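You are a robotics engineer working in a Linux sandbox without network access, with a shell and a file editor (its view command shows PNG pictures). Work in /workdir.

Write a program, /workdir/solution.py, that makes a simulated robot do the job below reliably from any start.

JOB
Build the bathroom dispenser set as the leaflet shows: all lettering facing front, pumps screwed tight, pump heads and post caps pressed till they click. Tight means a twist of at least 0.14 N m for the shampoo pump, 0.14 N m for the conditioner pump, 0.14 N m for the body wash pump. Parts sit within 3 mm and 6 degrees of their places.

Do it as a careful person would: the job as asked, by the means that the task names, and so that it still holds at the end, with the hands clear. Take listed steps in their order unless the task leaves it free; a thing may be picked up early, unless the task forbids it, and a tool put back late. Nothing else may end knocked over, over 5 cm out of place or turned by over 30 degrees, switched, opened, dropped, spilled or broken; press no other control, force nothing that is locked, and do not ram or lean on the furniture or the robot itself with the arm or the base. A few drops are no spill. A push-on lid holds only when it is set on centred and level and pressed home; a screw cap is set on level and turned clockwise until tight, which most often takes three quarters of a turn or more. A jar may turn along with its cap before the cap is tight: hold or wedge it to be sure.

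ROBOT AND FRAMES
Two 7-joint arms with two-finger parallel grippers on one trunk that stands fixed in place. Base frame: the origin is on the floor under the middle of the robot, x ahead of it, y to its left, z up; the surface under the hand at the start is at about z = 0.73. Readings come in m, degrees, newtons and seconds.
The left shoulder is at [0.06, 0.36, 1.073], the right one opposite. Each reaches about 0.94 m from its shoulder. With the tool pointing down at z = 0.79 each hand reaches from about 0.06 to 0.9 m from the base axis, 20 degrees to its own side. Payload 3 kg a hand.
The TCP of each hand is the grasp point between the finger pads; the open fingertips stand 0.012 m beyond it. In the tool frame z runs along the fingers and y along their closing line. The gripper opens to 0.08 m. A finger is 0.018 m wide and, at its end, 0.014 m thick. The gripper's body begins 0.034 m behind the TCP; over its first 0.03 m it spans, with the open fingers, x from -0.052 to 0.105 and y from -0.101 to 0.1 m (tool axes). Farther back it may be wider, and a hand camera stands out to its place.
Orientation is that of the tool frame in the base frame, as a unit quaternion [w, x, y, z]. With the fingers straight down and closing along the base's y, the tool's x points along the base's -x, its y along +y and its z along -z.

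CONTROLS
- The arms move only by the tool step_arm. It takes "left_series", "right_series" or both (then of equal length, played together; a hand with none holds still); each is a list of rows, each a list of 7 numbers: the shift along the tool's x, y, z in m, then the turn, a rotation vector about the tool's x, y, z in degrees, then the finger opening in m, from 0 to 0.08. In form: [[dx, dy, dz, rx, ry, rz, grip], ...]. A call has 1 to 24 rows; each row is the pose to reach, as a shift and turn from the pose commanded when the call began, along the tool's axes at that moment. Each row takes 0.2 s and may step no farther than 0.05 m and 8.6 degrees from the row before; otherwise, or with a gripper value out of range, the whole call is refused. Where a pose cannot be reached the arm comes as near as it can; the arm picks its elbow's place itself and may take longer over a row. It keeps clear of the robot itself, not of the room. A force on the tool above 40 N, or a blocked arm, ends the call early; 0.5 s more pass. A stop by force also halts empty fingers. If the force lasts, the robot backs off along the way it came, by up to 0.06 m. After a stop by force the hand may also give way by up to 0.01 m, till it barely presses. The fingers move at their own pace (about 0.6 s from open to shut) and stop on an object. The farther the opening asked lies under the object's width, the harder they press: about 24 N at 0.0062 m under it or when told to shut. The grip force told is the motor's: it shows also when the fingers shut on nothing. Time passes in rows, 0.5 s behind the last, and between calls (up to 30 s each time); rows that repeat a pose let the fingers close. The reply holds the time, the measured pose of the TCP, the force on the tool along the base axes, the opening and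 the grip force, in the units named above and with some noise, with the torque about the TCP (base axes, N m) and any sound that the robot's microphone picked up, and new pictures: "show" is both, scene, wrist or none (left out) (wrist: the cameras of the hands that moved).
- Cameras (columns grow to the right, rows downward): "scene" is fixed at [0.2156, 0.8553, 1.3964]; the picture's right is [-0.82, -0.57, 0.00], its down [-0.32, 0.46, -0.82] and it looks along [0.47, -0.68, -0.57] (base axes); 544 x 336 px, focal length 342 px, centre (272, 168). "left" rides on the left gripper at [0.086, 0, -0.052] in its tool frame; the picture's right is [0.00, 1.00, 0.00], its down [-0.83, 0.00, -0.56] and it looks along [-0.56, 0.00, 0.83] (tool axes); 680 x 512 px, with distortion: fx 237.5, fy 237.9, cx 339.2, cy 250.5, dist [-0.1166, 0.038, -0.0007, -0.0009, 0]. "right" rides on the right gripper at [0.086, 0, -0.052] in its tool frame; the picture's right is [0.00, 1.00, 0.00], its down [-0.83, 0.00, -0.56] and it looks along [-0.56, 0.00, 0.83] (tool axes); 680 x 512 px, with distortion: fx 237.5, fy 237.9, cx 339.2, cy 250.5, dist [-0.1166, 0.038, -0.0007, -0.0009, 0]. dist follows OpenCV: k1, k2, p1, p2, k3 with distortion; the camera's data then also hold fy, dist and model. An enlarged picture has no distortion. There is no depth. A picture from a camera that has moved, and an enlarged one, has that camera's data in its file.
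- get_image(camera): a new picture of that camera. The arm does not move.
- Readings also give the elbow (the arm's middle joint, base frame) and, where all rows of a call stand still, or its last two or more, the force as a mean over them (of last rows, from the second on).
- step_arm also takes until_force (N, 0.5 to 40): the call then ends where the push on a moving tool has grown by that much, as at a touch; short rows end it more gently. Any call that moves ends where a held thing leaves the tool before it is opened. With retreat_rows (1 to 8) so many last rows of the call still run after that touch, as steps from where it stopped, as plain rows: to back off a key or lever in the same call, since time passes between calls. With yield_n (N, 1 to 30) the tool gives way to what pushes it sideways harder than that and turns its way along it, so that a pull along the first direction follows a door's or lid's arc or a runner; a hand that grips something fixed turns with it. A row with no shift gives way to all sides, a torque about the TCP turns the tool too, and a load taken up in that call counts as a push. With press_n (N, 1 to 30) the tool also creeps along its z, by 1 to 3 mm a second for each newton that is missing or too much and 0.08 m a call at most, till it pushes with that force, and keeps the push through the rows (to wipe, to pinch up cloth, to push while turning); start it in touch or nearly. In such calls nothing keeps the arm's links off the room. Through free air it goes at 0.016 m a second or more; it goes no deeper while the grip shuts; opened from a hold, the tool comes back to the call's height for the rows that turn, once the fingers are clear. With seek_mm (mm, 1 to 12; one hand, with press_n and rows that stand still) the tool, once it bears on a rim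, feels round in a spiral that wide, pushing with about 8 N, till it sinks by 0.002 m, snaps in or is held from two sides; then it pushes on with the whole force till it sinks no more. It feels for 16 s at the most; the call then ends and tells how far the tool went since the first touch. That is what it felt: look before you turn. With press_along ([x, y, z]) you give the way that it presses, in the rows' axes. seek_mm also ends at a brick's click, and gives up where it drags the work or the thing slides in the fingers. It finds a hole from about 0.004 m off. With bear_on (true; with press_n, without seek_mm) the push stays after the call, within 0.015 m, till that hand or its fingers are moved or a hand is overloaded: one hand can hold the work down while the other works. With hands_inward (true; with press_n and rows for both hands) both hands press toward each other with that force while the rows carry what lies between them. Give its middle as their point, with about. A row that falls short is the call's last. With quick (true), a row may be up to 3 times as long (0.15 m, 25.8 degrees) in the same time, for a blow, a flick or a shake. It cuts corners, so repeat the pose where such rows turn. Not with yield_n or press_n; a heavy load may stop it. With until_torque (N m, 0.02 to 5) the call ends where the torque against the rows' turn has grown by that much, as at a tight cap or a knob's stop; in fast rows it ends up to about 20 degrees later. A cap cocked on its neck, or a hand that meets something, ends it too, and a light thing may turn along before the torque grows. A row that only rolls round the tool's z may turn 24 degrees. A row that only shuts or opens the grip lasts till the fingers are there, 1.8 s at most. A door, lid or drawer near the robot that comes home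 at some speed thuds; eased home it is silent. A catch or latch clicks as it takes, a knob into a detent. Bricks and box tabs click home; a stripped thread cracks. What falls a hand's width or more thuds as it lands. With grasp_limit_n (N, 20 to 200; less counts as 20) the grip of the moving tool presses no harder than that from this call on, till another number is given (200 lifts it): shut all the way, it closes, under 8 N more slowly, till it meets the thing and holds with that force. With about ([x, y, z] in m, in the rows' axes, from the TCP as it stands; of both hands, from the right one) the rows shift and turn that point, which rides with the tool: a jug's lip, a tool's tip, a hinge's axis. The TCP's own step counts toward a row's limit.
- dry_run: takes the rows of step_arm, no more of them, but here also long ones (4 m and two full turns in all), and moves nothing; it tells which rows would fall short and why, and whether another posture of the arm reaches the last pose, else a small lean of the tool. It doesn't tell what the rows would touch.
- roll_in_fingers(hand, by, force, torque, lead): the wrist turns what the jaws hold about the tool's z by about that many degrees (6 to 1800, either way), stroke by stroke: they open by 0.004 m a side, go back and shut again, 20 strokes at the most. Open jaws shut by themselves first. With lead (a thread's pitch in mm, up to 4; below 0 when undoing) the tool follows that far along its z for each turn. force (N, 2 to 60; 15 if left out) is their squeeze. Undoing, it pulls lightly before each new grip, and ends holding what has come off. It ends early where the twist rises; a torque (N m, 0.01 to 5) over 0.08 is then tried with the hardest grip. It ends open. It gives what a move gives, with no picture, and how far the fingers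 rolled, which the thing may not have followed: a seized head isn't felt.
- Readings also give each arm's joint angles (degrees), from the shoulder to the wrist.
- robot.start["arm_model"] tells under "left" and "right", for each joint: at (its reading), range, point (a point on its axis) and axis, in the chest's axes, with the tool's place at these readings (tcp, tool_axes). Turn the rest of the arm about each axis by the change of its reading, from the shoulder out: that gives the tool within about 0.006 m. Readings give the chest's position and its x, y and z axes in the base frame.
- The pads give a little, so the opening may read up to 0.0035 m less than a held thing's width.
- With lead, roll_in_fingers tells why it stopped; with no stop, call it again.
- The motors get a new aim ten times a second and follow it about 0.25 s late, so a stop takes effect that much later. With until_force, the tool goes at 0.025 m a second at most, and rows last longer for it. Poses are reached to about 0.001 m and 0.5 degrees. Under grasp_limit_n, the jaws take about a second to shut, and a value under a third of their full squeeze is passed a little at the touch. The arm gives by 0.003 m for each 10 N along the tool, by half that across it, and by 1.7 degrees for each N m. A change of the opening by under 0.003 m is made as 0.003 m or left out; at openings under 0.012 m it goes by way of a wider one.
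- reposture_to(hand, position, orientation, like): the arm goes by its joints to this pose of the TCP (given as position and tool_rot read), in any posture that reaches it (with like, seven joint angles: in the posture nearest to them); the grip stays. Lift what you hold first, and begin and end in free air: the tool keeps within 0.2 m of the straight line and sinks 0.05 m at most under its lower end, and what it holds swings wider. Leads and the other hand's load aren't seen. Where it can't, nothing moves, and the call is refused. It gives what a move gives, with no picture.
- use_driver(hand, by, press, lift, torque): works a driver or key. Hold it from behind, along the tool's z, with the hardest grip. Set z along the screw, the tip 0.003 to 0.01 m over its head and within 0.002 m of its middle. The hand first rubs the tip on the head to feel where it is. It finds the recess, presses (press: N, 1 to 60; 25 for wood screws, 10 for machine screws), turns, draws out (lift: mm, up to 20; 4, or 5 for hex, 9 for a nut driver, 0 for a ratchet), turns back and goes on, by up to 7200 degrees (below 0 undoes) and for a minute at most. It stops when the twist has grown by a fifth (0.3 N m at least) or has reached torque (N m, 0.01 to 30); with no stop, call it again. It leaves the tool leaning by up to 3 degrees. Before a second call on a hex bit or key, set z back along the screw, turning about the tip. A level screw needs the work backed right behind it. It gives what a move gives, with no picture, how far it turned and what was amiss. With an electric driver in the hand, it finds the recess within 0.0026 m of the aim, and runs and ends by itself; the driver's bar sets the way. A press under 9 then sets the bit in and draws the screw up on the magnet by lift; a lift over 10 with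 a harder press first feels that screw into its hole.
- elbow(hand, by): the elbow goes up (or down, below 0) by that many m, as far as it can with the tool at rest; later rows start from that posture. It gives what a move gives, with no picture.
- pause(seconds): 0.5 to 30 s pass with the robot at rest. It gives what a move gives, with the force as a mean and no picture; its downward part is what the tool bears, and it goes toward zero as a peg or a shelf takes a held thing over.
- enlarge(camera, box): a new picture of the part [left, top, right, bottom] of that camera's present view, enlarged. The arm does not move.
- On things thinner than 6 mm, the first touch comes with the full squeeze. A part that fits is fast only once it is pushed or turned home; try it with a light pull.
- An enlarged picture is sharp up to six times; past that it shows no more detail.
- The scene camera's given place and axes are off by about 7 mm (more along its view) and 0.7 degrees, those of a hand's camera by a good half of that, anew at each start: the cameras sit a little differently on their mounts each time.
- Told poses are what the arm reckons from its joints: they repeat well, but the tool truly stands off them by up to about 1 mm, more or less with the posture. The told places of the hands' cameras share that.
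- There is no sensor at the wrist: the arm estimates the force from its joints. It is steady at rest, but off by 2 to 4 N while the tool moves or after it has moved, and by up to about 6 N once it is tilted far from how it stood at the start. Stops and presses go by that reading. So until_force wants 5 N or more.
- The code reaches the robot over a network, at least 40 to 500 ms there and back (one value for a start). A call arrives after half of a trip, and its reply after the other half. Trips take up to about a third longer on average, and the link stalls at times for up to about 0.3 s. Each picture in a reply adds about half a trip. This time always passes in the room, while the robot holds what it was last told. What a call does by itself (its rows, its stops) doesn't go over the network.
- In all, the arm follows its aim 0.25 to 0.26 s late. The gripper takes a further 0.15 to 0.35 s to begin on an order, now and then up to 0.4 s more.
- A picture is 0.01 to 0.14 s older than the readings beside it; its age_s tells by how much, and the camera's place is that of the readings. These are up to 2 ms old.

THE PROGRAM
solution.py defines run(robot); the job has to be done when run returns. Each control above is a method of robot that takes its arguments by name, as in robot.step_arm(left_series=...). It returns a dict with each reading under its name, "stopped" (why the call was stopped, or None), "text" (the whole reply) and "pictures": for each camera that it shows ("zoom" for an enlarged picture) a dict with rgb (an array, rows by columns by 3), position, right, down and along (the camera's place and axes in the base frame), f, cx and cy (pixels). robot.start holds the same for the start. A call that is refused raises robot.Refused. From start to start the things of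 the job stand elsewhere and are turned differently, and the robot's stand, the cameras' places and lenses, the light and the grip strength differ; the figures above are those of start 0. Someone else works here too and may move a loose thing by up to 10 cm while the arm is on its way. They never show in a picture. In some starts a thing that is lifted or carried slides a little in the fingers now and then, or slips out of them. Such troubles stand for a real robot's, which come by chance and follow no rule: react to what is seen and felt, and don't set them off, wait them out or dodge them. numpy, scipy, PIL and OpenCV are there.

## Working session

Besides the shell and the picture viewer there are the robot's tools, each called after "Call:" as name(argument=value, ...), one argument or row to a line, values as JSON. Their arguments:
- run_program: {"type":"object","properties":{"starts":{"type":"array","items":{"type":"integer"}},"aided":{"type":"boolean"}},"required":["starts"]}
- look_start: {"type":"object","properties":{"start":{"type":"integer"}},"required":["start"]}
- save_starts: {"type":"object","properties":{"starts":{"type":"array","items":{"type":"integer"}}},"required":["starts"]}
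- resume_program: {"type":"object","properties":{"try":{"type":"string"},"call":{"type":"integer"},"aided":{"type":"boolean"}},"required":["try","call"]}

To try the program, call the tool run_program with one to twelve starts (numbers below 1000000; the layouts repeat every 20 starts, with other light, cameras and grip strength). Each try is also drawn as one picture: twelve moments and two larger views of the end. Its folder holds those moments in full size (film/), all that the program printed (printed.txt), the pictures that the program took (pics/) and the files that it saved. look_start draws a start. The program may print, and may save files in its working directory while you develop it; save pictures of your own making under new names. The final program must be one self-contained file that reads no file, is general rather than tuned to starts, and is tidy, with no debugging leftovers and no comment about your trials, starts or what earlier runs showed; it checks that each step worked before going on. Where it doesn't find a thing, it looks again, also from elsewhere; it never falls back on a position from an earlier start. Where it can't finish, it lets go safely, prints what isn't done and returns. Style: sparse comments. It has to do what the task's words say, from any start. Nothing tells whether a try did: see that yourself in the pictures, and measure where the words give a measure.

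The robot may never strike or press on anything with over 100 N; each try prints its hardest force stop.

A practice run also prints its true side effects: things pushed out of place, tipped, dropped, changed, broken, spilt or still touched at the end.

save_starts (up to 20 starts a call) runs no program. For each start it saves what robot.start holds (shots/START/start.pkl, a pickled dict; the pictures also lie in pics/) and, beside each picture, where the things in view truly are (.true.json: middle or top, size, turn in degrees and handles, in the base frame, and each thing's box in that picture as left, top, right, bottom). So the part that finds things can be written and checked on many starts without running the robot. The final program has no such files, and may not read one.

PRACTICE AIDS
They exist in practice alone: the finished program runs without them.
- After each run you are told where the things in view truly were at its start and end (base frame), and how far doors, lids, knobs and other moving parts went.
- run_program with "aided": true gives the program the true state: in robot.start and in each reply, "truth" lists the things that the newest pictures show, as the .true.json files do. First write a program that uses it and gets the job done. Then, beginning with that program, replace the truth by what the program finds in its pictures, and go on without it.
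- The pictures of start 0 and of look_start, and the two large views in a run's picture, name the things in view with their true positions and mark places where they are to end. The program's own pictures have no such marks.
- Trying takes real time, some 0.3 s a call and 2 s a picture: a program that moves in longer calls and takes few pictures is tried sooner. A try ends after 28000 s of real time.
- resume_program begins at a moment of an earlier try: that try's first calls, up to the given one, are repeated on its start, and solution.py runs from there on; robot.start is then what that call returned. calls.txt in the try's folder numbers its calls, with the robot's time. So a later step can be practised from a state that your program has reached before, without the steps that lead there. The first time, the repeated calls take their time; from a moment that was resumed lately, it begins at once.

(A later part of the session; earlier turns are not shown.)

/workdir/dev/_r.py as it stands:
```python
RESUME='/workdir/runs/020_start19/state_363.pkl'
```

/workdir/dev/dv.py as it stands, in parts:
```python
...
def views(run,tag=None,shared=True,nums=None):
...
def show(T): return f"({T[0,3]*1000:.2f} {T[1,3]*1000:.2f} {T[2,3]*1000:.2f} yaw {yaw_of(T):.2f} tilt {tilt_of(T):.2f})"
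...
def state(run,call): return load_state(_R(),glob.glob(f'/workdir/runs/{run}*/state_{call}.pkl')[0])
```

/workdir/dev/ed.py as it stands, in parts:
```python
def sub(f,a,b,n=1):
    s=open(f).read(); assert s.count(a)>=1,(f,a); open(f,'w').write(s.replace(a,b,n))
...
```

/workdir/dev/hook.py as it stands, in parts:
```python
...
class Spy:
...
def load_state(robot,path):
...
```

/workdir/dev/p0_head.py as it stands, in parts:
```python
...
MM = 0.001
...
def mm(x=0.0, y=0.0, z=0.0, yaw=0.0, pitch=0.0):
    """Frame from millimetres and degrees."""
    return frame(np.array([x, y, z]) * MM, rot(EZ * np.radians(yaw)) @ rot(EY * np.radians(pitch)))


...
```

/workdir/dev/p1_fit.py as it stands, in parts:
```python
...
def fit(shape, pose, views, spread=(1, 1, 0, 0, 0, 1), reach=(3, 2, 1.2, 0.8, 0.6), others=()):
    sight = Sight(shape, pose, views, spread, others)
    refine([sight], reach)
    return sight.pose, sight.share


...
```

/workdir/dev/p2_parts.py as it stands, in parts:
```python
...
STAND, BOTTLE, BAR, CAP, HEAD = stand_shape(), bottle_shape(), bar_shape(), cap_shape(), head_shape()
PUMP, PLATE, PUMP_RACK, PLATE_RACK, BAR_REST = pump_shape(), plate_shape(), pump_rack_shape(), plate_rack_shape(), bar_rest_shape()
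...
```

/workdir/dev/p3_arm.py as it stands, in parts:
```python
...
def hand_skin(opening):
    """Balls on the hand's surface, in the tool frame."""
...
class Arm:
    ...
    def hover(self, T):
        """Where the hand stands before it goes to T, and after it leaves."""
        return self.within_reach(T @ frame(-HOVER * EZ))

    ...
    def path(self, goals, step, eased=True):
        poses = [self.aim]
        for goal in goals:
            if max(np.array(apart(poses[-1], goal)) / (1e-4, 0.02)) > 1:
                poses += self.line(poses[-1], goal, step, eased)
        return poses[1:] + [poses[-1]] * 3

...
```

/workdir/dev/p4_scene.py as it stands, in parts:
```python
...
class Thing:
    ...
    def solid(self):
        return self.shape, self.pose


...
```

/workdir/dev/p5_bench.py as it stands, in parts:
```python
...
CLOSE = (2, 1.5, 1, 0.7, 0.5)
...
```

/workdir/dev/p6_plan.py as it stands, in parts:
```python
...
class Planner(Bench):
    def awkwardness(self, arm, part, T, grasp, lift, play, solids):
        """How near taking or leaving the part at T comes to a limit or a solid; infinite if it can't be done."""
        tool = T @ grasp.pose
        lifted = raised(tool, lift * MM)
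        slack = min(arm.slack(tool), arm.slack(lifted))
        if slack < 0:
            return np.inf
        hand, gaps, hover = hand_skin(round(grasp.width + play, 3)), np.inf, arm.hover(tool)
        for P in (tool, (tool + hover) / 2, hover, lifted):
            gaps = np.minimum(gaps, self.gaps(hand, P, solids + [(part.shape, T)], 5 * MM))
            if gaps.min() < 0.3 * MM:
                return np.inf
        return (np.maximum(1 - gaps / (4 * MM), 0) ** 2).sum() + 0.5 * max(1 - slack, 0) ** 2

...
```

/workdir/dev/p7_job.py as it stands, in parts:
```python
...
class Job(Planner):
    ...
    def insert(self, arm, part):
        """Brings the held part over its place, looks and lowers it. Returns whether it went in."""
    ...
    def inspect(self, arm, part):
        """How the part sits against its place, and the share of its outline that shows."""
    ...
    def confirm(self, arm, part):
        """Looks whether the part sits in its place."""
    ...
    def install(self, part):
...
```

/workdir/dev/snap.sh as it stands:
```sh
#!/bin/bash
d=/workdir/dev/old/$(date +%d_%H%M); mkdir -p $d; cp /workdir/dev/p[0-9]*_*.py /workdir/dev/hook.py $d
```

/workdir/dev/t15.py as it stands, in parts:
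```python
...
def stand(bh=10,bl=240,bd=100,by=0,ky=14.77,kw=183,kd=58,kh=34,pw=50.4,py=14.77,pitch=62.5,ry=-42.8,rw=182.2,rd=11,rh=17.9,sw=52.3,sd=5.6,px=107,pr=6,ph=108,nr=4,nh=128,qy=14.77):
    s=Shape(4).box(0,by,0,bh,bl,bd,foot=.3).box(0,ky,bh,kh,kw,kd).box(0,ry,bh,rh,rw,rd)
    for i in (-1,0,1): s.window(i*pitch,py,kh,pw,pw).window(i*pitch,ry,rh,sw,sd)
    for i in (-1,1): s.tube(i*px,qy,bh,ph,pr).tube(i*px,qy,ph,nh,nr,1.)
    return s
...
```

```bash
cd /workdir/dev; cat hook.py x10.py dv.py b.sh build.sh ed.py sh.py t28.py
```

```text
# ---- dev hooks
import pickle, time, os
_n=[0]; _calls=[0]; TAG=['']; TRUTH={}; ROBOT=[None]; T0=time.process_time()
_look=Arm.look
def _look2(self,*a,**k):
    v=_look(self,*a,**k); _n[0]+=1
    v.name=f'v{_n[0]:03d}'
    pickle.dump(dict(pic=dict(v.pic_raw,rgb=None),tcp=v.tool[:3,3],opening=v.opening,mount=self.lens.mount,error=self.lens.error.copy(),table=self.lens.table,side=self.side,tag=TAG[0],call=_calls[0],joints=self.joints),open(v.name+'.pkl','wb'))
    return v
Arm.look=_look2
_vi=View.__init__
def _vi2(self,pic,*a,**k):
    _vi(self,pic,*a,**k); self.pic_raw={k:v for k,v in pic.items() if k!='rgb'}
View.__init__=_vi2
class Spy:
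    def __init__(s,r): s.r=r; s.start=r.start; s.Refused=r.Refused; s.t=0; s.took(r.start); ROBOT[0]=s
    def took(s,r):
        s.t=r.get('time_s',s.t)
        if r.get('truth'):
            new=r['truth']; s.seen=new
            for t in new: TRUTH[t['name']]=t
    def __getattr__(s,n):
        f=getattr(s.r,n)
        def g(**k):
            r=f(**k); _calls[0]+=1; s.took(r)
            extra={a:b for a,b in r.items() if a not in('text','pictures','truth','time_s','stopped') and not a.startswith(('left_','right_','chest')) and 'joints allow' not in a}
            extra={a:b for a,b in extra.items() if not a.startswith('stopped')}
            if n!='enlarge' and (r.get('stopped') or extra or n not in('step_arm','pause')): print(f'      #{_calls[0]} {n}',{a:b for a,b in k.items() if 'series' not in a and n!='reposture_to'},'stopped:',str(r.get('stopped')).split('; the commanded')[0].replace('the force on the tool changed by as much as was asked','touch'),extra)
            return r
        return g
def show(T): return f"({T[0,3]*1000:.1f} {T[1,3]*1000:.1f} {T[2,3]*1000:.1f} y{yaw_of(T):.1f} t{tilt_of(T):.1f})"
def true_of(thing,T):
    name={'stand':'dispenser stand'}.get(thing.name,'post cap' if 'cap' in thing.name else thing.name)
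    c=[t for t in ROBOT[0].__dict__.get('seen',[]) if t['name']==name]
    if not c: return ''
    m=apply(T,thing.shape.bounds[0]*(1,1,1)); t=min(c,key=lambda t:np.linalg.norm(np.array(t['centre'])-m))
    if name.endswith('head'): m=apply(T,np.array([0,-.0119,.0102]))
    d=(m-t['centre'])*1000
    return f" | err {d[0]:.1f} {d[1]:.1f} {d[2]:.1f} y{wrap(yaw_of(T)-t['yaw'],thing.outline or 1e-6):.1f} truetilt {t['tilt']}"
def note(what,thing=None,T=None,*more):
    print(f'  #{_calls[0]} v{_n[0]} t{ROBOT[0].t:.0f} c{time.process_time()-T0:.0f}',what,thing.name if thing else '',show(T) if T is not None else '',*[f'{m:.3f}' if isinstance(m,(float,np.floating)) else m for m in more],true_of(thing,T) if T is not None and what in('sight','found') or what.startswith('cal') else '',flush=True)
def save_state(J,tag):
    S=dict(things={t.name:(t.pose,t.placed,t.fronts) for t in J.things},top={k:getattr(J,k) for k in('table','table_size','leaflet','level')},
      arms=[({k:v for k,v in a.__dict__.items() if k not in('robot','reply','lens','fingers','load')},a.lens.__dict__,a.load and a.load.name) for a in J.arms],call=_calls[0])
    pickle.dump(S,open(f'state_{_calls[0]}.pkl','wb')); print(f'== state {_calls[0]} {tag}')
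def load_state(robot,path):
    S=pickle.load(open(path,'rb')); arms=[]
    for d,l,load in S['arms']:
        a=Arm.__new__(Arm); a.__dict__.update(d); a.robot=robot; a.lens=Lens(l['mount']); a.lens.__dict__.update(l); a.fingers=True; a.sounds=''; a.load=load; arms.append(a)
    it=iter(arms); init=Arm.__init__; new=Arm.__new__
    G=globals(); real=G['Arm']; G['Arm']=lambda r,s:next(it)
    J=Job(robot); G['Arm']=real
    for t in J.things: t.pose,t.placed,t.fronts=S['things'][t.name]
    for a in arms: a.load=next((t for t in J.things if t.name==a.load),None)
    J.__dict__.update(S['top']); J.furnish(); _calls[0]=S['call']
    return J
_install=Job.install
def _install2(self,part):
    save_state(self,'before '+part.name); return _install(self,part)
Job.install=_install2
def run(robot):
    robot=Spy(robot)
    if RESUME: load_state(robot,RESUME).assemble()
    else: Job(robot).build()
import pickle,glob,os,sys,json,time
for f in sorted(glob.glob('/workdir/dev/p[0-9]*_*.py')): exec(compile(open(f).read(),f,'exec'))
from PIL import Image
def rundir(n): return n if isinstance(n,str) else glob.glob(f'/workdir/runs/{n:03d}_*')[0]
def views(run,tag=None,shared=True,nums=None):
    run=rundir(run); out=[]; lenses={}
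    pngs=sorted(glob.glob(run+'/pics/*_zoom.png'),key=lambda f:int(os.path.basename(f).split('_')[0]))
    fs=sorted(glob.glob(run+'/v[0-9]*.pkl'),key=lambda f:int(os.path.basename(f)[1:-4]))
    pngs=pngs[len(pngs)-len(fs):]
    for k,(f,png) in enumerate(zip(fs,pngs)):
        if nums and k+1 not in nums: continue
        d=pickle.load(open(f,'rb'))
        if tag and not any(d['tag'].startswith(t) for t in ([tag] if isinstance(tag,str) else tag)): continue
        L=lenses.setdefault(d['side'],Lens(d['mount'])) if shared else Lens(d['mount'])
        L.error=d['error']
        v=View(dict(d['pic'],rgb=np.array(Image.open(png).convert('RGB'))),L,d['tcp'],d['opening']); v.d=d; v.tag=d['tag']; v.side=d['side']; v.num=k+1
        out.append(v)
    return out
def truth(start):
    T={}
    for c in ['scene','left','right']:
        for t in json.load(open(f'/workdir/shots/{start%20}/pics/000_{c}.true.json'))['things']:
            T[(t['name'],tuple(t['centre']))]=t
    return list(T.values())
def draw(view,items=(),scale=1,others=()):
    im=cv2.resize(view.rgb,None,fx=scale,fy=scale,interpolation=cv2.INTER_CUBIC if scale>1 else cv2.INTER_AREA)
    im=(255*(im/255.)**0.8).astype(np.uint8)
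    for shape,T in items:
        Q,uv,n,w=view.edges(shape,T,others)
        for p in uv: cv2.circle(im,tuple(np.round(((p+.5)*scale-.5)*16).astype(int)),11,(255,0,0),-1,cv2.LINE_AA,4)
    return im
def sheet(name,ims,cols=2,rot=True,labels=None):
    h=max(i.shape[0] for i in ims);w=max(i.shape[1] for i in ims)
    M=np.zeros((-(-len(ims)//cols)*h,cols*w,3),np.uint8)
    for k,i in enumerate(ims):
        M[k//cols*h:k//cols*h+i.shape[0],k%cols*w:k%cols*w+i.shape[1]]=i[::-1,::-1] if rot else i
        if labels: cv2.putText(M,str(labels[k]),(k%cols*w+3,k//cols*h+14),0,.45,(255,255,0),1,cv2.LINE_AA)
    Image.fromarray(M).save(f'/workdir/pics/{name}.png')
def show(T): return f"({T[0,3]*1000:.2f} {T[1,3]*1000:.2f} {T[2,3]*1000:.2f} yaw {yaw_of(T):.2f} tilt {tilt_of(T):.2f})"
def dims(make,par,sets,names=None,iters=6,reach=0.8,verbose=True,free=(1,1,0,0,0,1)):
    from scipy.spatial import cKDTree
    par=dict(par); names=names or list(par)
    for it in range(iters):
        sh=make(**par); rows=[];Js=[];Ws=[]
        shs={k:make(**{**par,k:par[k]+1e-3}) for k in names}
        for S in sets:
            S[0],q=fit(sh,S[0],S[1],free,(reach,reach)); T=S[0]
            for v in S[1]:
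                Q,uv,n,w=v.edges(sh,T)
                if not len(Q): continue
                px=max(1.5,reach*MM*v.scale(T[:3,3])); off,tr=find_edges(v,uv,n,px); J=[]
                for k in names:
                    Q2,uv2,_,_=v.edges(shs[k],T)
                    d,i=cKDTree(Q2).query(Q); uv2=np.where(d[:,None]<1e-5,uv2[i],uv)
                    J.append(((uv2-uv)*n).sum(1)/1e-3)
                Js.append(np.array(J).T);rows.append(off);Ws.append(np.c_[w*tr,np.full(len(w),px*.4)])
        J=np.vstack(Js);e=np.concatenate(rows);W0=np.vstack(Ws);d=np.zeros(len(names))
        for _ in range(8):
            W=W0[:,0]/(1+((e-J@d)/W0[:,1])**2)**2
            d=np.linalg.solve(J.T@(J*W[:,None])+0.3*np.eye(len(d)),J.T@(W*e))
        for k,x in zip(names,d): par[k]+=x
    if verbose: print({k:round(float(v),2) for k,v in par.items()},'rms',np.sqrt((W*(e-J@d)**2).sum()/W.sum()).round(3))
    return par
def tpose(start,name,k=0):
    t=[t for t in truth(start) if t['name']==name][k]; c=np.array(t['centre'])*1000; z=t['foot_top_z'][0]*1000
    T=mm(c[0],c[1],z,t['yaw'])
    if name.endswith('head'): T=T@mm(0,12,0)
    if name.endswith('pump'): T=T@mm(0,0,84)
    return T
def calib(V,side,T0,use=('stand','survey','far'),fingers=True,verbose=True):
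    vs=[v for v in V if v.side==side]; lens=vs[0].lens; lens.error=np.zeros(6)
    S=[]
    fv=[v for v in vs if v.tag=='fingers'][0]
    if fingers:
        if fv.opening is not None: fv.gap=fv.opening; fv.opening=None
        S.append(Sight(finger_edges(fv.gap),fv.tool,[fv],np.zeros(6)))
    st=Sight(STAND,T0,[v for v in vs if v.tag in use],(1,1,.003,0,0,1))
    refine(S+[st],(7,6,5,4,3,2.5,2,1.5,1.2,.8,.6,.6),lens)
    if verbose: print(side,np.round(lens.error*1000,2),show(st.pose),[round(s.share,2) for s in S+[st]])
    return st.pose
def defaults(f):
    import inspect
    return {k:v.default for k,v in inspect.signature(f).parameters.items()}
NAMES=('shampoo','conditioner','body wash')
def tworld(s):
    W={'stand':(STAND,tpose(s,'dispenser stand')),'bar':(BAR,tpose(s,'lock bar'))}
    for i,n in enumerate(NAMES):
        W[f'bottle{i}']=(BOTTLE,tpose(s,n+' bottle')); W[f'pump{i}']=(PUMP,tpose(s,n+' pump')); W[f'head{i}']=(HEAD,tpose(s,n+' pump head')); W[f'plate{i}']=(PLATE,tpose(s,n+' name plate'))
    for k in (0,1): W[f'cap{k}']=(CAP,tpose(s,'post cap',k))
    W['prack']=(PUMP_RACK,W['pump1'][1]@mm(z=-100)); W['nrack']=(PLATE_RACK,W['plate0'][1]@mm(z=-4))
    return W
def survey_runs():
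    CAL=pickle.load(open('/workdir/dev/CAL.pkl','rb'))
    for run in sorted(glob.glob('/workdir/runs/01[01]_*')):
        s=int(run.split('start')[1]); V=views(run)
        for v in V: v.lens.error=CAL[s,v.side]['error']
        yield s,V
_calls=[0]
def note(*a): pass
_src=open('/workdir/dev/hook.py').read(); exec(_src[_src.index('def load_state'):_src.index('_install=Job')])
class _R: Refused=Exception
def state(run,call): return load_state(_R(),glob.glob(f'/workdir/runs/{run}*/state_{call}.pkl')[0])
#!/bin/bash
# dev build; optional: run-prefix call [main file]
cd /workdir/dev
if [ -n "$1" ]; then echo "RESUME='$(ls -d /workdir/runs/$1*|head -1)/state_$2.pkl'" > _r.py; else echo "RESUME=None" > _r.py; fi
./build.sh hook.py _r.py ${3:-x10.py}
#!/bin/bash
# usage: build.sh [extra files...]   (no extras = production)
cd /workdir/dev
cat p[0-9]*_*.py "$@" > ../solution.py
python3 -m pyflakes ../solution.py 2>/dev/null | head
python3 -c "import ast;ast.parse(open('/workdir/solution.py').read())" && wc -l ../solution.py
def sub(f,a,b,n=1):
    s=open(f).read(); assert s.count(a)>=1,(f,a); open(f,'w').write(s.replace(a,b,n))
def between(f,a,b,new):
    s=open(f).read(); i=s.index(a); j=s.index(b,i) if b else len(s); open(f,'w').write(s[:i]+new+s[j:])
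from dv import *
run=sys.argv[1]; run=glob.glob(f'/workdir/runs/{run}*')[0]; nums=[int(a) for a in sys.argv[2:]]
V=views(run,nums=nums,shared=False); k=1 if len(V)<=4 else .7 if len(V)<=9 else .55
sheet('a',[draw(v,scale=k) for v in V],2 if len(V)<=4 else 3 if len(V)<=9 else 4,labels=[v.num for v in V])
from dv import *
import dv
class Fake:
    def __init__(s,st): s.start=pickle.load(open(f'/workdir/shots/{st}/start.pkl','rb'))
def note(w,th,T,*a): print('   ',w,show(T),*[round(float(x),3) for x in a])
dv.note=note
LEAF=pickle.load(open('LEAF.pkl','rb'))
def truejob(s,cls=Planner):
    J=cls(Fake(s)); W=tworld(s)
    J.stand.pose=W['stand'][1]; J.bar.pose=W['bar'][1]; J.pump_rack.pose=W['prack'][1]; J.plate_rack.pose=W['nrack'][1]
    J.bar_rest.pose=J.bar.pose@mm(z=-12)
    for n,L in (('bottle',J.bottles),('cap',J.caps),('pump',J.pumps),('head',J.heads),('plate',J.plates)):
        for i,t in enumerate(L): t.pose=W[f'{n}{i}'][1]
    J.leaflet,J.table,J.table_size=LEAF[s]; length,width=J.table_size
    J.fixtures=[(Shape(1000).box(0, 0, -40, 0, length, 3 * width),J.table),(Shape(1000).box(length / 2 + 50, 0, 0, 900, 100, 3 * width),J.table),(LEAFLET,J.leaflet@LEAFLET_LEAN)]
    return J
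if __name__=='__main__':
  for s in map(int,sys.argv[1:]) if sys.argv[1:] else LEAF:
    J=truejob(s); t0=time.time()
    print(s,show(J.stand.pose))
    aside,T=J.bottles_in_the_way(); c=0
    for b in aside:
        b.pose=J.stopover(b,T@b.goal,(T,J.stand.pose)); print('  aside',b.name,show(b.pose))
    w=J.choose(J.stand,J.stand.pose,T)
    lift=None
    if w.arm:
        arm=w.arm; arm.load,arm.held,arm.width=J.stand,inv(w.grasp.pose),.0576
        a,b=raised(w.start@w.grasp.pose,.015),raised(w.goal@w.grasp.pose,.015)
        v=J.route(arm,a,b,arm.balls(),J.solids()); arm.load=None; lift=v and round((v[1][2,3]-a[2,3])*1000+15)
    print('  ->',round(c,1),show(T),w.arm and w.arm.side,'lift',lift,round(time.time()-t0,1))
    J.stand.pose=T; out=[]
    for p in J.parts:
        g=J.place_of(p); w=J.choose(p,p.pose,g)
        if w.cost>2:
            S=J.stopover(p,g); out.append(f'[{w.cost:.1f} via {show(S)} {J.choose(p,p.pose,S).cost:.1f}]'); p.pose=S; w=J.choose(p,p.pose,g)
        out.append(f'{w.arm.side[0]}{w.cost:.2f}'); p.pose=T@p.goal; p.placed=True
    print('  ',*out,round(time.time()-t0,1))
```

```bash
cd /workdir; cut -c1-200 runs/021_start19/printed.txt | sed -n 150,190p; ls runs/021_start19 | head -80 | tr '\n' ' '; cat runs/021_start19/calls.txt | tail -5 | cut -c1-300
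```

```text
  #567 v34 t1261 c20 bears   [ 0.5  0.  -0.4] [-1.1 -0.8 -1.8] 0 
  #567 v34 t1261 c20 fast body wash name plate  True 
  #570 v35 t1264 c20 sight body wash name plate (574.1 -37.4 741.9 y-82.5 t1.1) 0.919 placed (-0.1 0.0 -0.6 y0.4 t1.1)  | err -0.2 -0.4 -0.1 y-0.5 truetilt 0
== state 570 before conditioner name plate
  #573 v35 t1278 c22 felt   0.4 left [-1.5 -1.6 -0.5] 
  #574 v36 t1278 c22 sight conditioner name plate (506.3 241.1 733.7 y-100.3 t0.0) 0.651  | err 0.3 -0.9 -0.3 y0.7 truetilt 0
  #574 v36 t1278 c22 face conditioner name plate (506.3 241.1 733.7 y-100.3 t0.0) 0.112 2294.816 
  #574 v36 t1278 c23 pick conditioner name plate (506.3 241.1 733.7 y-100.3 t0.0) left 1.484 (-0.0 -5.3 33.3 y-90.0 t154.0) 51 
  #576 v36 t1291 c23 felt   0.4 left [-2.4 -0.8 -2.3] 
  #577 v37 t1291 c23 sight conditioner name plate (506.1 240.7 733.8 y-101.2 t0.0) 0.904  | err 0.1 -1.3 -0.2 y-0.2 truetilt 0
  #578 v37 t1295 c23 felt   0.8 left [-2.3 -0.5 -2.1] 
  #579 v37 t1297 c23 gripped   49.000 41.100 
TROUBLE the conditioner name plate cannot be put in as it is held
  #594 v43 t1326 c28 found stand (607.3 29.7 730.5 y-82.8 t0.0) 0.830  | err 0.3 -0.3 -0.0 y0.2 truetilt 0
== state 594 before conditioner name plate
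TROUBLE the conditioner name plate cannot be put in as it is held
  #608 v49 t1354 c31 found stand (607.3 29.8 730.5 y-82.8 t0.0) 0.824  | err 0.3 -0.2 -0.0 y0.2 truetilt 0
== state 608 before conditioner name plate
TROUBLE the conditioner name plate cannot be put in as it is held
Traceback (most recent call last):
  File "solution.py", line 1724, in run
    if RESUME: load_state(robot,RESUME).assemble()
               ~~~~~~~~~~~~~~~~~~~~~~~~~~~~~~~~~^^
  File "solution.py", line 1652, in assemble
    self.install(part)
    ~~~~~~~~~~~~^^^^^^
  File "solution.py", line 1719, in _install2
    save_state(self,'before '+part.name); return _install(self,part)
                                                 ~~~~~~~~^^^^^^^^^^^
  File "solution.py", line 1616, in install
    if not any(self.insert(arm, part) for _ in range(3)):
           ~~~^^^^^^^^^^^^^^^^^^^^^^^^^^^^^^^^^^^^^^^^^^
  File "solution.py", line 1616, in <genexpr>
    if not any(self.insert(arm, part) for _ in range(3)):
               ~~~~~~~~~~~^^^^^^^^^^^
  File "solution.py", line 1503, in insert
    raise Trouble(f'the {part.name} cannot be put in as it is held')
calls.txt film film.png pics printed.txt solution.py state_363.pkl state_412.pkl state_457.pkl state_482.pkl state_504.pkl state_525.pkl state_548.pkl state_570.pkl state_594.pkl state_608.pkl v001.pkl v002.pkl v003.pkl v004.pkl v005.pkl v006.pkl v007.pkl v008.pkl v009.pkl v010.pkl v011.pkl v012.pkl v013.pkl v014.pkl v015.pkl v016.pkl v017.pkl v018.pkl v019.pkl v020.pkl v021.pkl v022.pkl v023.pkl v024.pkl v025.pkl v026.pkl v027.pkl v028.pkl v029.pkl v030.pkl v031.pkl v032.pkl v033.pkl v034.pkl v035.pkl v036.pkl v037.pkl v038.pkl v039.pkl v040.pkl v041.pkl v042.pkl v043.pkl v044.pkl v045.pkl v046.pkl v047.pkl v048.pkl v049.pkl 604 1347.6 s enlarge
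605 1351.0 s step_arm
606 1351.2 s enlarge
607 1354.2 s step_arm
608 1354.4 s enlarge
```

View /workdir/runs/021_start19/film.png

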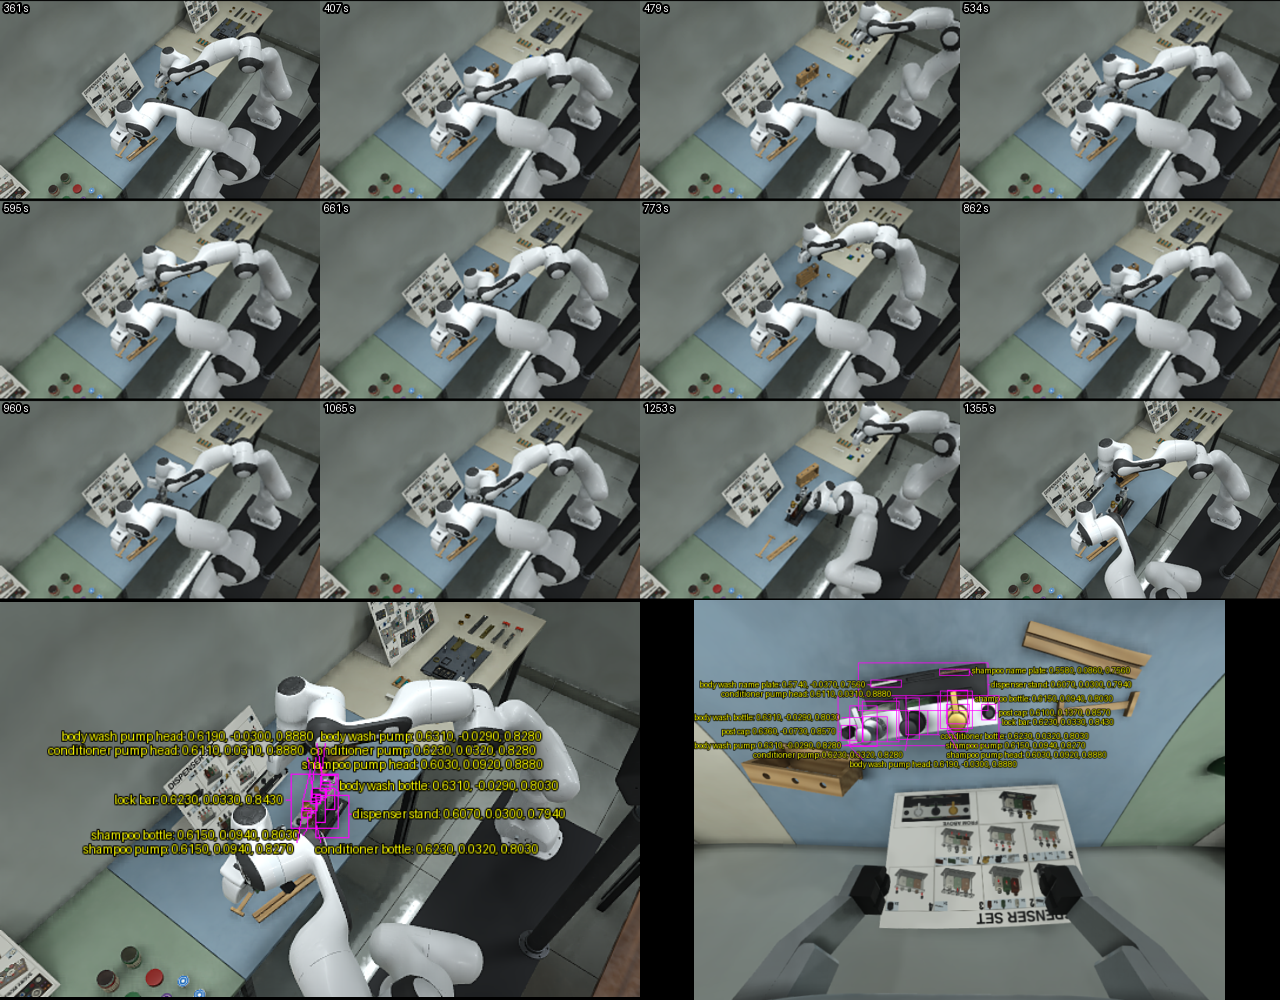

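```bash
cd /workdir/dev; ./snap.sh >/dev/null; cat > /tmp/e.py <<'E'
import sys; sys.path.insert(0,'/workdir/dev')
from ed import *
sub('p6_plan.py',"""        hand, gaps, hover = hand_skin(round(grasp.width + play, 3)), np.inf, arm.hover(tool)
        for P in (tool, (tool + hover) / 2, hover, lifted):
            gaps = np.minimum(gaps, self.gaps(hand, P, solids + [(part.shape, T)], 5 * MM))
""","""        hand, gaps, hover = hand_skin(round(grasp.width + play, 3)), np.inf, arm.hover(tool)
        solids = [solid for solid in solids if not (part.drop and solid[0] is part.shape)] + [(part.shape, T)]
        for P in (tool, (tool + hover) / 2, hover, lifted):
            gaps = np.minimum(gaps, self.gaps(hand, P, solids, 5 * MM))
""")
E
python3 /tmp/e.py; ./b.sh 021 570
```

```text
1726 ../solution.py
```

Call:
resume_program(
  try="021_start19",
  call=570,
  aided=true,
)

```text
start 19: the program ran to its end; ended at 1329 s after 24 calls; force stops 0; side effects: none; picture: runs/022_start19/film.png
truly, at the start (base frame, m): dispenser stand middle [0.607, 0.03, 0.794], turned -83.0 degrees; shampoo bottle middle [0.682, 0.203, 0.791], turned 95.0 degrees; shampoo name plate middle [0.522, 0.322, 0.748], turned -101.0 degrees; conditioner bottle middle [0.762, 0.486, 0.791], turned 155.0 degrees; conditioner name plate middle [0.506, 0.242, 0.748], turned -101.0 degrees; body wash bottle middle [0.735, 0.02, 0.791], turned -139.0 degrees; body wash name plate middle [0.538, 0.403, 0.748], turned -101.0 degrees; lock bar middle [0.614, 0.376, 0.746], turned -82.0 degrees; shampoo pump middle [0.746, -0.178, 0.806], turned -101.0 degrees; shampoo pump head middle [0.618, -0.349, 0.74], turned -133.0 degrees; conditioner pump middle [0.735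, -0.235, 0.806], turned -101.0 degrees; conditioner pump head middle [0.537, -0.175, 0.74], turned -98.0 degrees; body wash pump middle [0.725, -0.292, 0.806], turned -101.0 degrees; body wash pump head middle [0.494, -0.248, 0.74], turned -94.0 degrees; post cap middle [0.503, -0.089, 0.739], turned -101.0 degrees; post cap middle [0.546, -0.127, 0.739], turned -123.0 degrees
truly, at the end (base frame, m): dispenser stand middle [0.607, 0.03, 0.794], turned -83.0 degrees; shampoo bottle middle [0.615, 0.094, 0.803], turned -84.0 degrees; shampoo name plate middle [0.56, 0.086, 0.756], turned -83.0 degrees; conditioner bottle middle [0.623, 0.032, 0.803], turned -82.0 degrees; conditioner name plate middle [0.567, 0.025, 0.756], turned -83.0 degrees; body wash bottle middle [0.631, -0.029, 0.803], turned -83.0 degrees; body wash name plate middle [0.576, -0.037, 0.756], turned -83.0 degrees; lock bar middle [0.623, 0.033, 0.843], turned -83.0 degrees; shampoo pump middle [0.615, 0.094, 0.827], turned -127.0 degrees; shampoo pump head middle [0.603, 0.092, 0.888], turned -83.0 degrees; conditioner pump middle [0.623, 0.032, 0.828], turned -101.0 degrees; conditioner pump head middle [0.611, 0.031, 0.888], turned -82.0 degrees; body wash pump middle [0.631, -0.029, 0.828], turned -61.0 degrees; body wash pump head middle [0.619, -0.03, 0.888], turned -84.0 degrees; post cap middle [0.636, -0.073, 0.857], turned -104.0 degrees; post cap middle [0.61, 0.137, 0.857], turned -120.0 degrees
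== state 570 before conditioner name plate
  #573 v0 t1276 c1 felt   0.6 left [-0.9 -0.4 -1.8] 
  #574 v1 t1276 c1 sight conditioner name plate (505.8 241.5 733.8 y-101.5 t0.0) 0.500  | err -0.2 -0.5 -0.2 y-0.5 truetilt 0
  #574 v1 t1276 c1 face conditioner name plate (505.8 241.5 733.8 y-101.5 t0.0) 0.112 2376.250 
  #574 v1 t1276 c1 pick conditioner name plate (505.8 241.5 733.8 y-101.5 t0.0) left 0.000 (-0.0 -5.3 33.3 y-90.0 t154.0) 49 
  #576 v1 t1289 c2 felt   0.5 left [-1.9 -1.5 -2.3] 
  #577 v2 t1289 c2 sight conditioner name plate (506.2 240.8 733.9 y-101.2 t0.0) 0.894  | err 0.2 -1.2 -0.1 y-0.2 truetilt 0
  #578 v2 t1294 c2 felt   0.3 left [-2.4 -0.5 -1.5] 
  #579 v2 t1296 c2 gripped   48.700 40.600 
  #582 v2 t1309 c2 felt   0.5 left [-2.  -0.3 -2.2] 
  #583 v3 t1309 c2 sight conditioner name plate (566.3 24.6 762.2 y-83.1 t0.8) 0.919 hold (-0.1 -0.1 0.4 y-0.1 t0.7)  | err 0.1 -0.4 0.2 y-0.1 truetilt 0
  #584 v4 t1309 c2 sight stand (606.7 28.4 731.0 y-82.6 t0.0) 0.711  | err -0.3 -1.6 0.5 y0.4 truetilt 0
  #585 v4 t1312 c2 felt   0.3 left [-1.7 -1.9 -1.3] 
  #586 v4 t1313 c2 bears   [0.  0.1 0.6] [-2.3 -0.6 -0.6] 0 
  #587 v4 t1314 c2 bears   [0.2 0.3 1. ] [-0.8  0.3  0.3] 0 
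  #587 v4 t1314 c2 fast conditioner name plate  True 
  #590 v5 t1318 c3 sight conditioner name plate (565.8 23.5 742.3 y-83.2 t1.1) 0.895 placed (-0.4 -0.2 -0.6 y-0.6 t1.1)  | err -0.9 -1.4 0.3 y-0.2 truetilt 0
```

```bash
cd /workdir/dev; cat > /tmp/m.py <<'E'
def run(robot):
    robot=Spy(robot); J=load_state(robot,RESUME)
    arm=J.arms[1]; J.install(J.plates[1])
    for p in J.plates: J.inspect(arm,p)
    for p in J.plates: J.confirm(arm,p)
    for p in J.plates: J.inspect(arm,p)
E
cp /tmp/m.py x11.py; ./b.sh 021 570 x11.py
```

```text
1728 ../solution.py
```

Call:
resume_program(
  try="021_start19",
  call=570,
  aided=true,
)

```text
start 19: the program ran to its end; ended at 1408 s after 53 calls; force stops 0; side effects: none; picture: runs/023_start19/film.png
truly, at the start (base frame, m): dispenser stand middle [0.607, 0.03, 0.794], turned -83.0 degrees; shampoo bottle middle [0.682, 0.203, 0.791], turned 95.0 degrees; shampoo name plate middle [0.522, 0.322, 0.748], turned -101.0 degrees; conditioner bottle middle [0.762, 0.486, 0.791], turned 155.0 degrees; conditioner name plate middle [0.506, 0.242, 0.748], turned -101.0 degrees; body wash bottle middle [0.735, 0.02, 0.791], turned -139.0 degrees; body wash name plate middle [0.538, 0.403, 0.748], turned -101.0 degrees; lock bar middle [0.614, 0.376, 0.746], turned -82.0 degrees; shampoo pump middle [0.746, -0.178, 0.806], turned -101.0 degrees; shampoo pump head middle [0.618, -0.349, 0.74], turned -133.0 degrees; conditioner pump middle [0.735, -0.235, 0.806], turned -101.0 degrees; conditioner pump head middle [0.537, -0.175, 0.74], turned -98.0 degrees; body wash pump middle [0.725, -0.292, 0.806], turned -101.0 degrees; body wash pump head middle [0.494, -0.248, 0.74], turned -94.0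 degrees; post cap middle [0.503, -0.089, 0.739], turned -101.0 degrees; post cap middle [0.546, -0.127, 0.739], turned -123.0 degrees
truly, at the end (base frame, m): dispenser stand middle [0.607, 0.03, 0.794], turned -83.0 degrees; shampoo bottle middle [0.615, 0.094, 0.803], turned -84.0 degrees; shampoo name plate middle [0.558, 0.086, 0.756], turned -83.0 degrees; conditioner bottle middle [0.623, 0.032, 0.803], turned -82.0 degrees; conditioner name plate middle [0.566, 0.024, 0.756], turned -83.0 degrees; body wash bottle middle [0.631, -0.029, 0.803], turned -83.0 degrees; body wash name plate middle [0.574, -0.037, 0.756], turned -83.0 degrees; lock bar middle [0.623, 0.033, 0.843], turned -83.0 degrees; shampoo pump middle [0.615, 0.094, 0.827], turned -127.0 degrees; shampoo pump head middle [0.603, 0.092, 0.888], turned -83.0 degrees; conditioner pump middle [0.623, 0.032, 0.828], turned -101.0 degrees; conditioner pump head middle [0.611, 0.031, 0.888], turned -82.0 degrees; body wash pump middle [0.631, -0.029, 0.828], turned -61.0 degrees; body wash pump head middle [0.619, -0.03, 0.888], turned -84.0 degrees; post cap middle [0.636, -0.073, 0.857], turned -104.0 degrees; post cap middle [0.61, 0.137, 0.857], turned -120.0 degrees
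#590 v5 t1318 c2 sight conditioner name plate (565.5 23.2 742.3 y-82.9 t1.1) 0.902 placed (-0.2 -0.2 -0.6 y-0.3 t1.1)  | err -0.2 -0.7 0.3 y0.1 truetilt 0
  #591 v6 t1318 c2 sight shampoo name plate (557.3 84.0 743.0 y-82.8 t8.9) 0.848 placed (0.5 -0.7 0.1 y-0.2 t8.9)  | err -0.6 -1.7 0.8 y0.2 truetilt 9
  #592 v7 t1318 c3 sight conditioner name plate (565.5 23.2 742.3 y-82.9 t1.3) 0.897 placed (-0.2 -0.2 -0.6 y-0.3 t1.3)  | err -0.2 -0.7 0.3 y0.1 truetilt 0
  #593 v8 t1318 c3 sight body wash name plate (573.1 -37.9 742.8 y-82.4 t9.1) 0.908 placed (-0.6 -0.5 -0.2 y0.2 t9.1)  | err -0.7 -0.6 0.6 y0.6 truetilt 10
  #594 v9 t1318 c3 sight shampoo name plate (557.3 84.0 743.0 y-82.8 t8.9) 0.840 placed (0.5 -0.7 0.0 y-0.2 t8.9)  | err -0.6 -1.7 0.8 y0.2 truetilt 9
  #597 v9 t1333 c3 felt   0.3 left [-3.6 -0.8 -1. ] 
  #598 v9 t1336 c3 felt   0.4 left [-2.  -1.  -2.6] 
  #601 v9 t1348 c3 felt   0.7 left [-1.9 -0.3 -1.6] 
  #602 v10 t1348 c3 sight shampoo name plate (557.5 85.3 742.3 y-82.9 t1.4) 0.915 placed (-0.7 -0.2 -0.6 y-0.2 t1.4)  | err -0.1 -0.7 0.3 y0.1 truetilt 0
  #603 v11 t1348 c3 sight conditioner name plate (565.7 23.5 742.5 y-82.9 t0.5) 0.841 placed (-0.4 -0.1 -0.4 y-0.2 t0.5)  | err -0.4 -0.5 0.5 y0.1 truetilt 0
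  #604 v12 t1348 c4 sight body wash name plate (573.2 -38.5 743.1 y-82.8 t13.6) 0.590 placed (0.1 -0.6 0.2 y-0.1 t13.6)  | err 0.5 -1.1 0.7 y0.2 truetilt 10
  #607 v12 t1363 c4 felt   0.2 left [-2.8 -0.9 -1.4] 
  #608 v12 t1366 c4 felt   0.5 left [-1.1 -0.1 -2.3] 
  #611 v12 t1378 c4 felt   0.2 left [-1.8 -1.3 -1.5] 
  #612 v13 t1378 c4 sight body wash name plate (573.8 -38.0 742.5 y-82.9 t6.4) 0.913 placed (-0.3 0.1 -0.4 y-0.3 t6.4)  | err -0.6 -0.8 0.4 y0.1 truetilt 9
  #615 v13 t1391 c4 felt   0.5 left [-3.3 -0.8 -2.6] 
  #616 v13 t1394 c4 felt   0.2 left [-2.2 -0.5 -1.8] 
  #619 v13 t1406 c4 felt   0.3 left [-2.4 -0.8 -1.5] 
  #620 v14 t1406 c4 sight body wash name plate (573.7 -37.8 742.3 y-82.8 t1.0) 0.921 placed (-0.6 0.0 -0.6 y-0.1 t1.0)  | err -0.6 -0.8 0.3 y0.2 truetilt 0
  #621 v15 t1406 c5 sight shampoo name plate (557.7 84.2 742.5 y-83.4 t0.2) 0.862 placed (0.3 -0.2 -0.4 y-0.7 t0.2)  | err -0.3 -1.8 0.5 y-0.4 truetilt 0
  #622 v16 t1406 c5 sight conditioner name plate (565.5 22.4 742.6 y-82.4 t0.5) 0.820 placed (0.6 -0.4 -0.3 y0.2 t0.5)  | err -0.7 -1.6 0.6 y0.6 truetilt 0
  #623 v17 t1406 c5 sight body wash name plate (573.7 -37.8 742.3 y-82.7 t1.0) 0.921 placed (-0.6 0.0 -0.6 y-0.1 t1.0)  | err -0.6 -0.8 0.3 y0.3 truetilt 0
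```

```bash
cd /workdir/dev; python3 sh.py 023 3 4 5 6
```

```text
(no output)
```

View /workdir/pics/a.png

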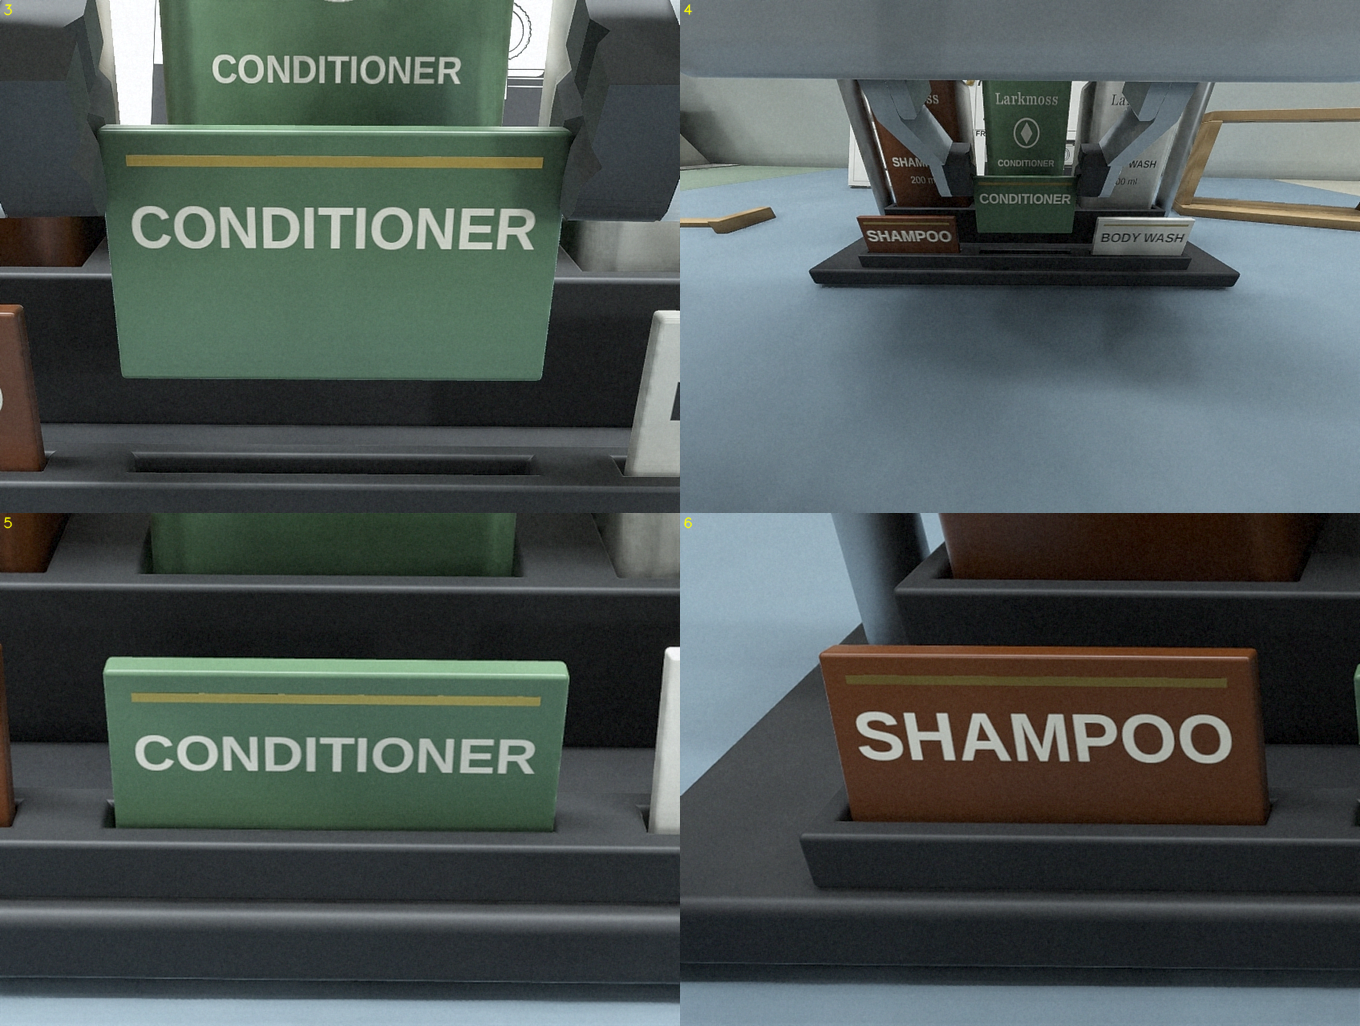

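```bash
cd /workdir/dev; cat > t40.py <<'E'
from dv import *
J=state('021',570)
V=views(23,nums=[3,4,5,6,7,8,10,14],shared=False)
T=J.stand.pose; print(show(T))
for v in V:
    others=[s for s in J.solids(J.stand,J.plates[1])[1:]]
    if v.num<5: others.append((PLATE,T@J.plates[1].goal@mm(z=20)))
    else: others.append((PLATE,T@J.plates[1].goal))
    for spread in ((2e-3,2e-3,1e-3,0,0,.01),(2e-3,2e-3,0,0,0,0)):
        F,s=fit(STAND,T,[v],spread,CLOSE,others); print(v.num,show(F),round(s,2),np.round(v.lens.error*1000,2))
E
python3 t40.py
```

```text
(607.08 29.08 730.48 yaw -82.89 tilt 0.00)
3 (607.49 28.77 730.79 yaw -82.93 tilt 0.00) 0.78 [ 1.4  -0.36 -6.27  6.52 -4.61 -3.41]
3 (608.10 28.65 730.48 yaw -82.89 tilt 0.00) 0.75 [ 1.4  -0.36 -6.27  6.52 -4.61 -3.41]
4 (606.41 28.56 731.00 yaw -82.77 tilt 0.00) 0.76 [ 1.4  -0.36 -6.27  6.52 -4.61 -3.41]
4 (606.76 28.86 730.48 yaw -82.89 tilt 0.00) 0.73 [ 1.4  -0.36 -6.27  6.52 -4.61 -3.41]
5 (606.58 28.89 731.55 yaw -82.89 tilt 0.00) 0.8 [ 1.4  -0.36 -6.27  6.52 -4.61 -3.41]
5 (607.95 29.40 730.48 yaw -82.89 tilt 0.00) 0.61 [ 1.4  -0.36 -6.27  6.52 -4.61 -3.41]
6 (606.94 29.58 730.81 yaw -82.92 tilt 0.00) 0.69 [ 1.4  -0.36 -6.27  6.52 -4.61 -3.41]
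6 (607.25 29.96 730.48 yaw -82.89 tilt 0.00) 0.63 [ 1.4  -0.36 -6.27  6.52 -4.61 -3.41]
7 (606.53 29.02 731.61 yaw -82.79 tilt 0.00) 0.82 [ 1.4  -0.36 -6.27  6.52 -4.61 -3.41]
7 (608.08 29.64 730.48 yaw -82.89 tilt 0.00) 0.61 [ 1.4  -0.36 -6.27  6.52 -4.61 -3.41]
8 (606.99 28.34 731.02 yaw -82.77 tilt 0.00) 0.65 [ 1.4  -0.36 -6.27  6.52 -4.61 -3.41]
8 (607.55 27.77 730.48 yaw -82.89 tilt 0.00) 0.64 [ 1.4  -0.36 -6.27  6.52 -4.61 -3.41]
10 (606.68 28.83 731.46 yaw -82.83 tilt 0.00) 0.8 [ 1.4  -0.36 -6.27  6.52 -4.61 -3.41]
10 (608.06 29.17 730.48 yaw -82.89 tilt 0.00) 0.56 [ 1.4  -0.36 -6.27  6.52 -4.61 -3.41]
14 (607.32 29.16 730.46 yaw -83.02 tilt 0.00) 0.59 [ 1.4  -0.36 -6.27  6.52 -4.61 -3.41]
14 (607.14 29.12 730.48 yaw -82.89 tilt 0.00) 0.64 [ 1.4  -0.36 -6.27  6.52 -4.61 -3.41]
```

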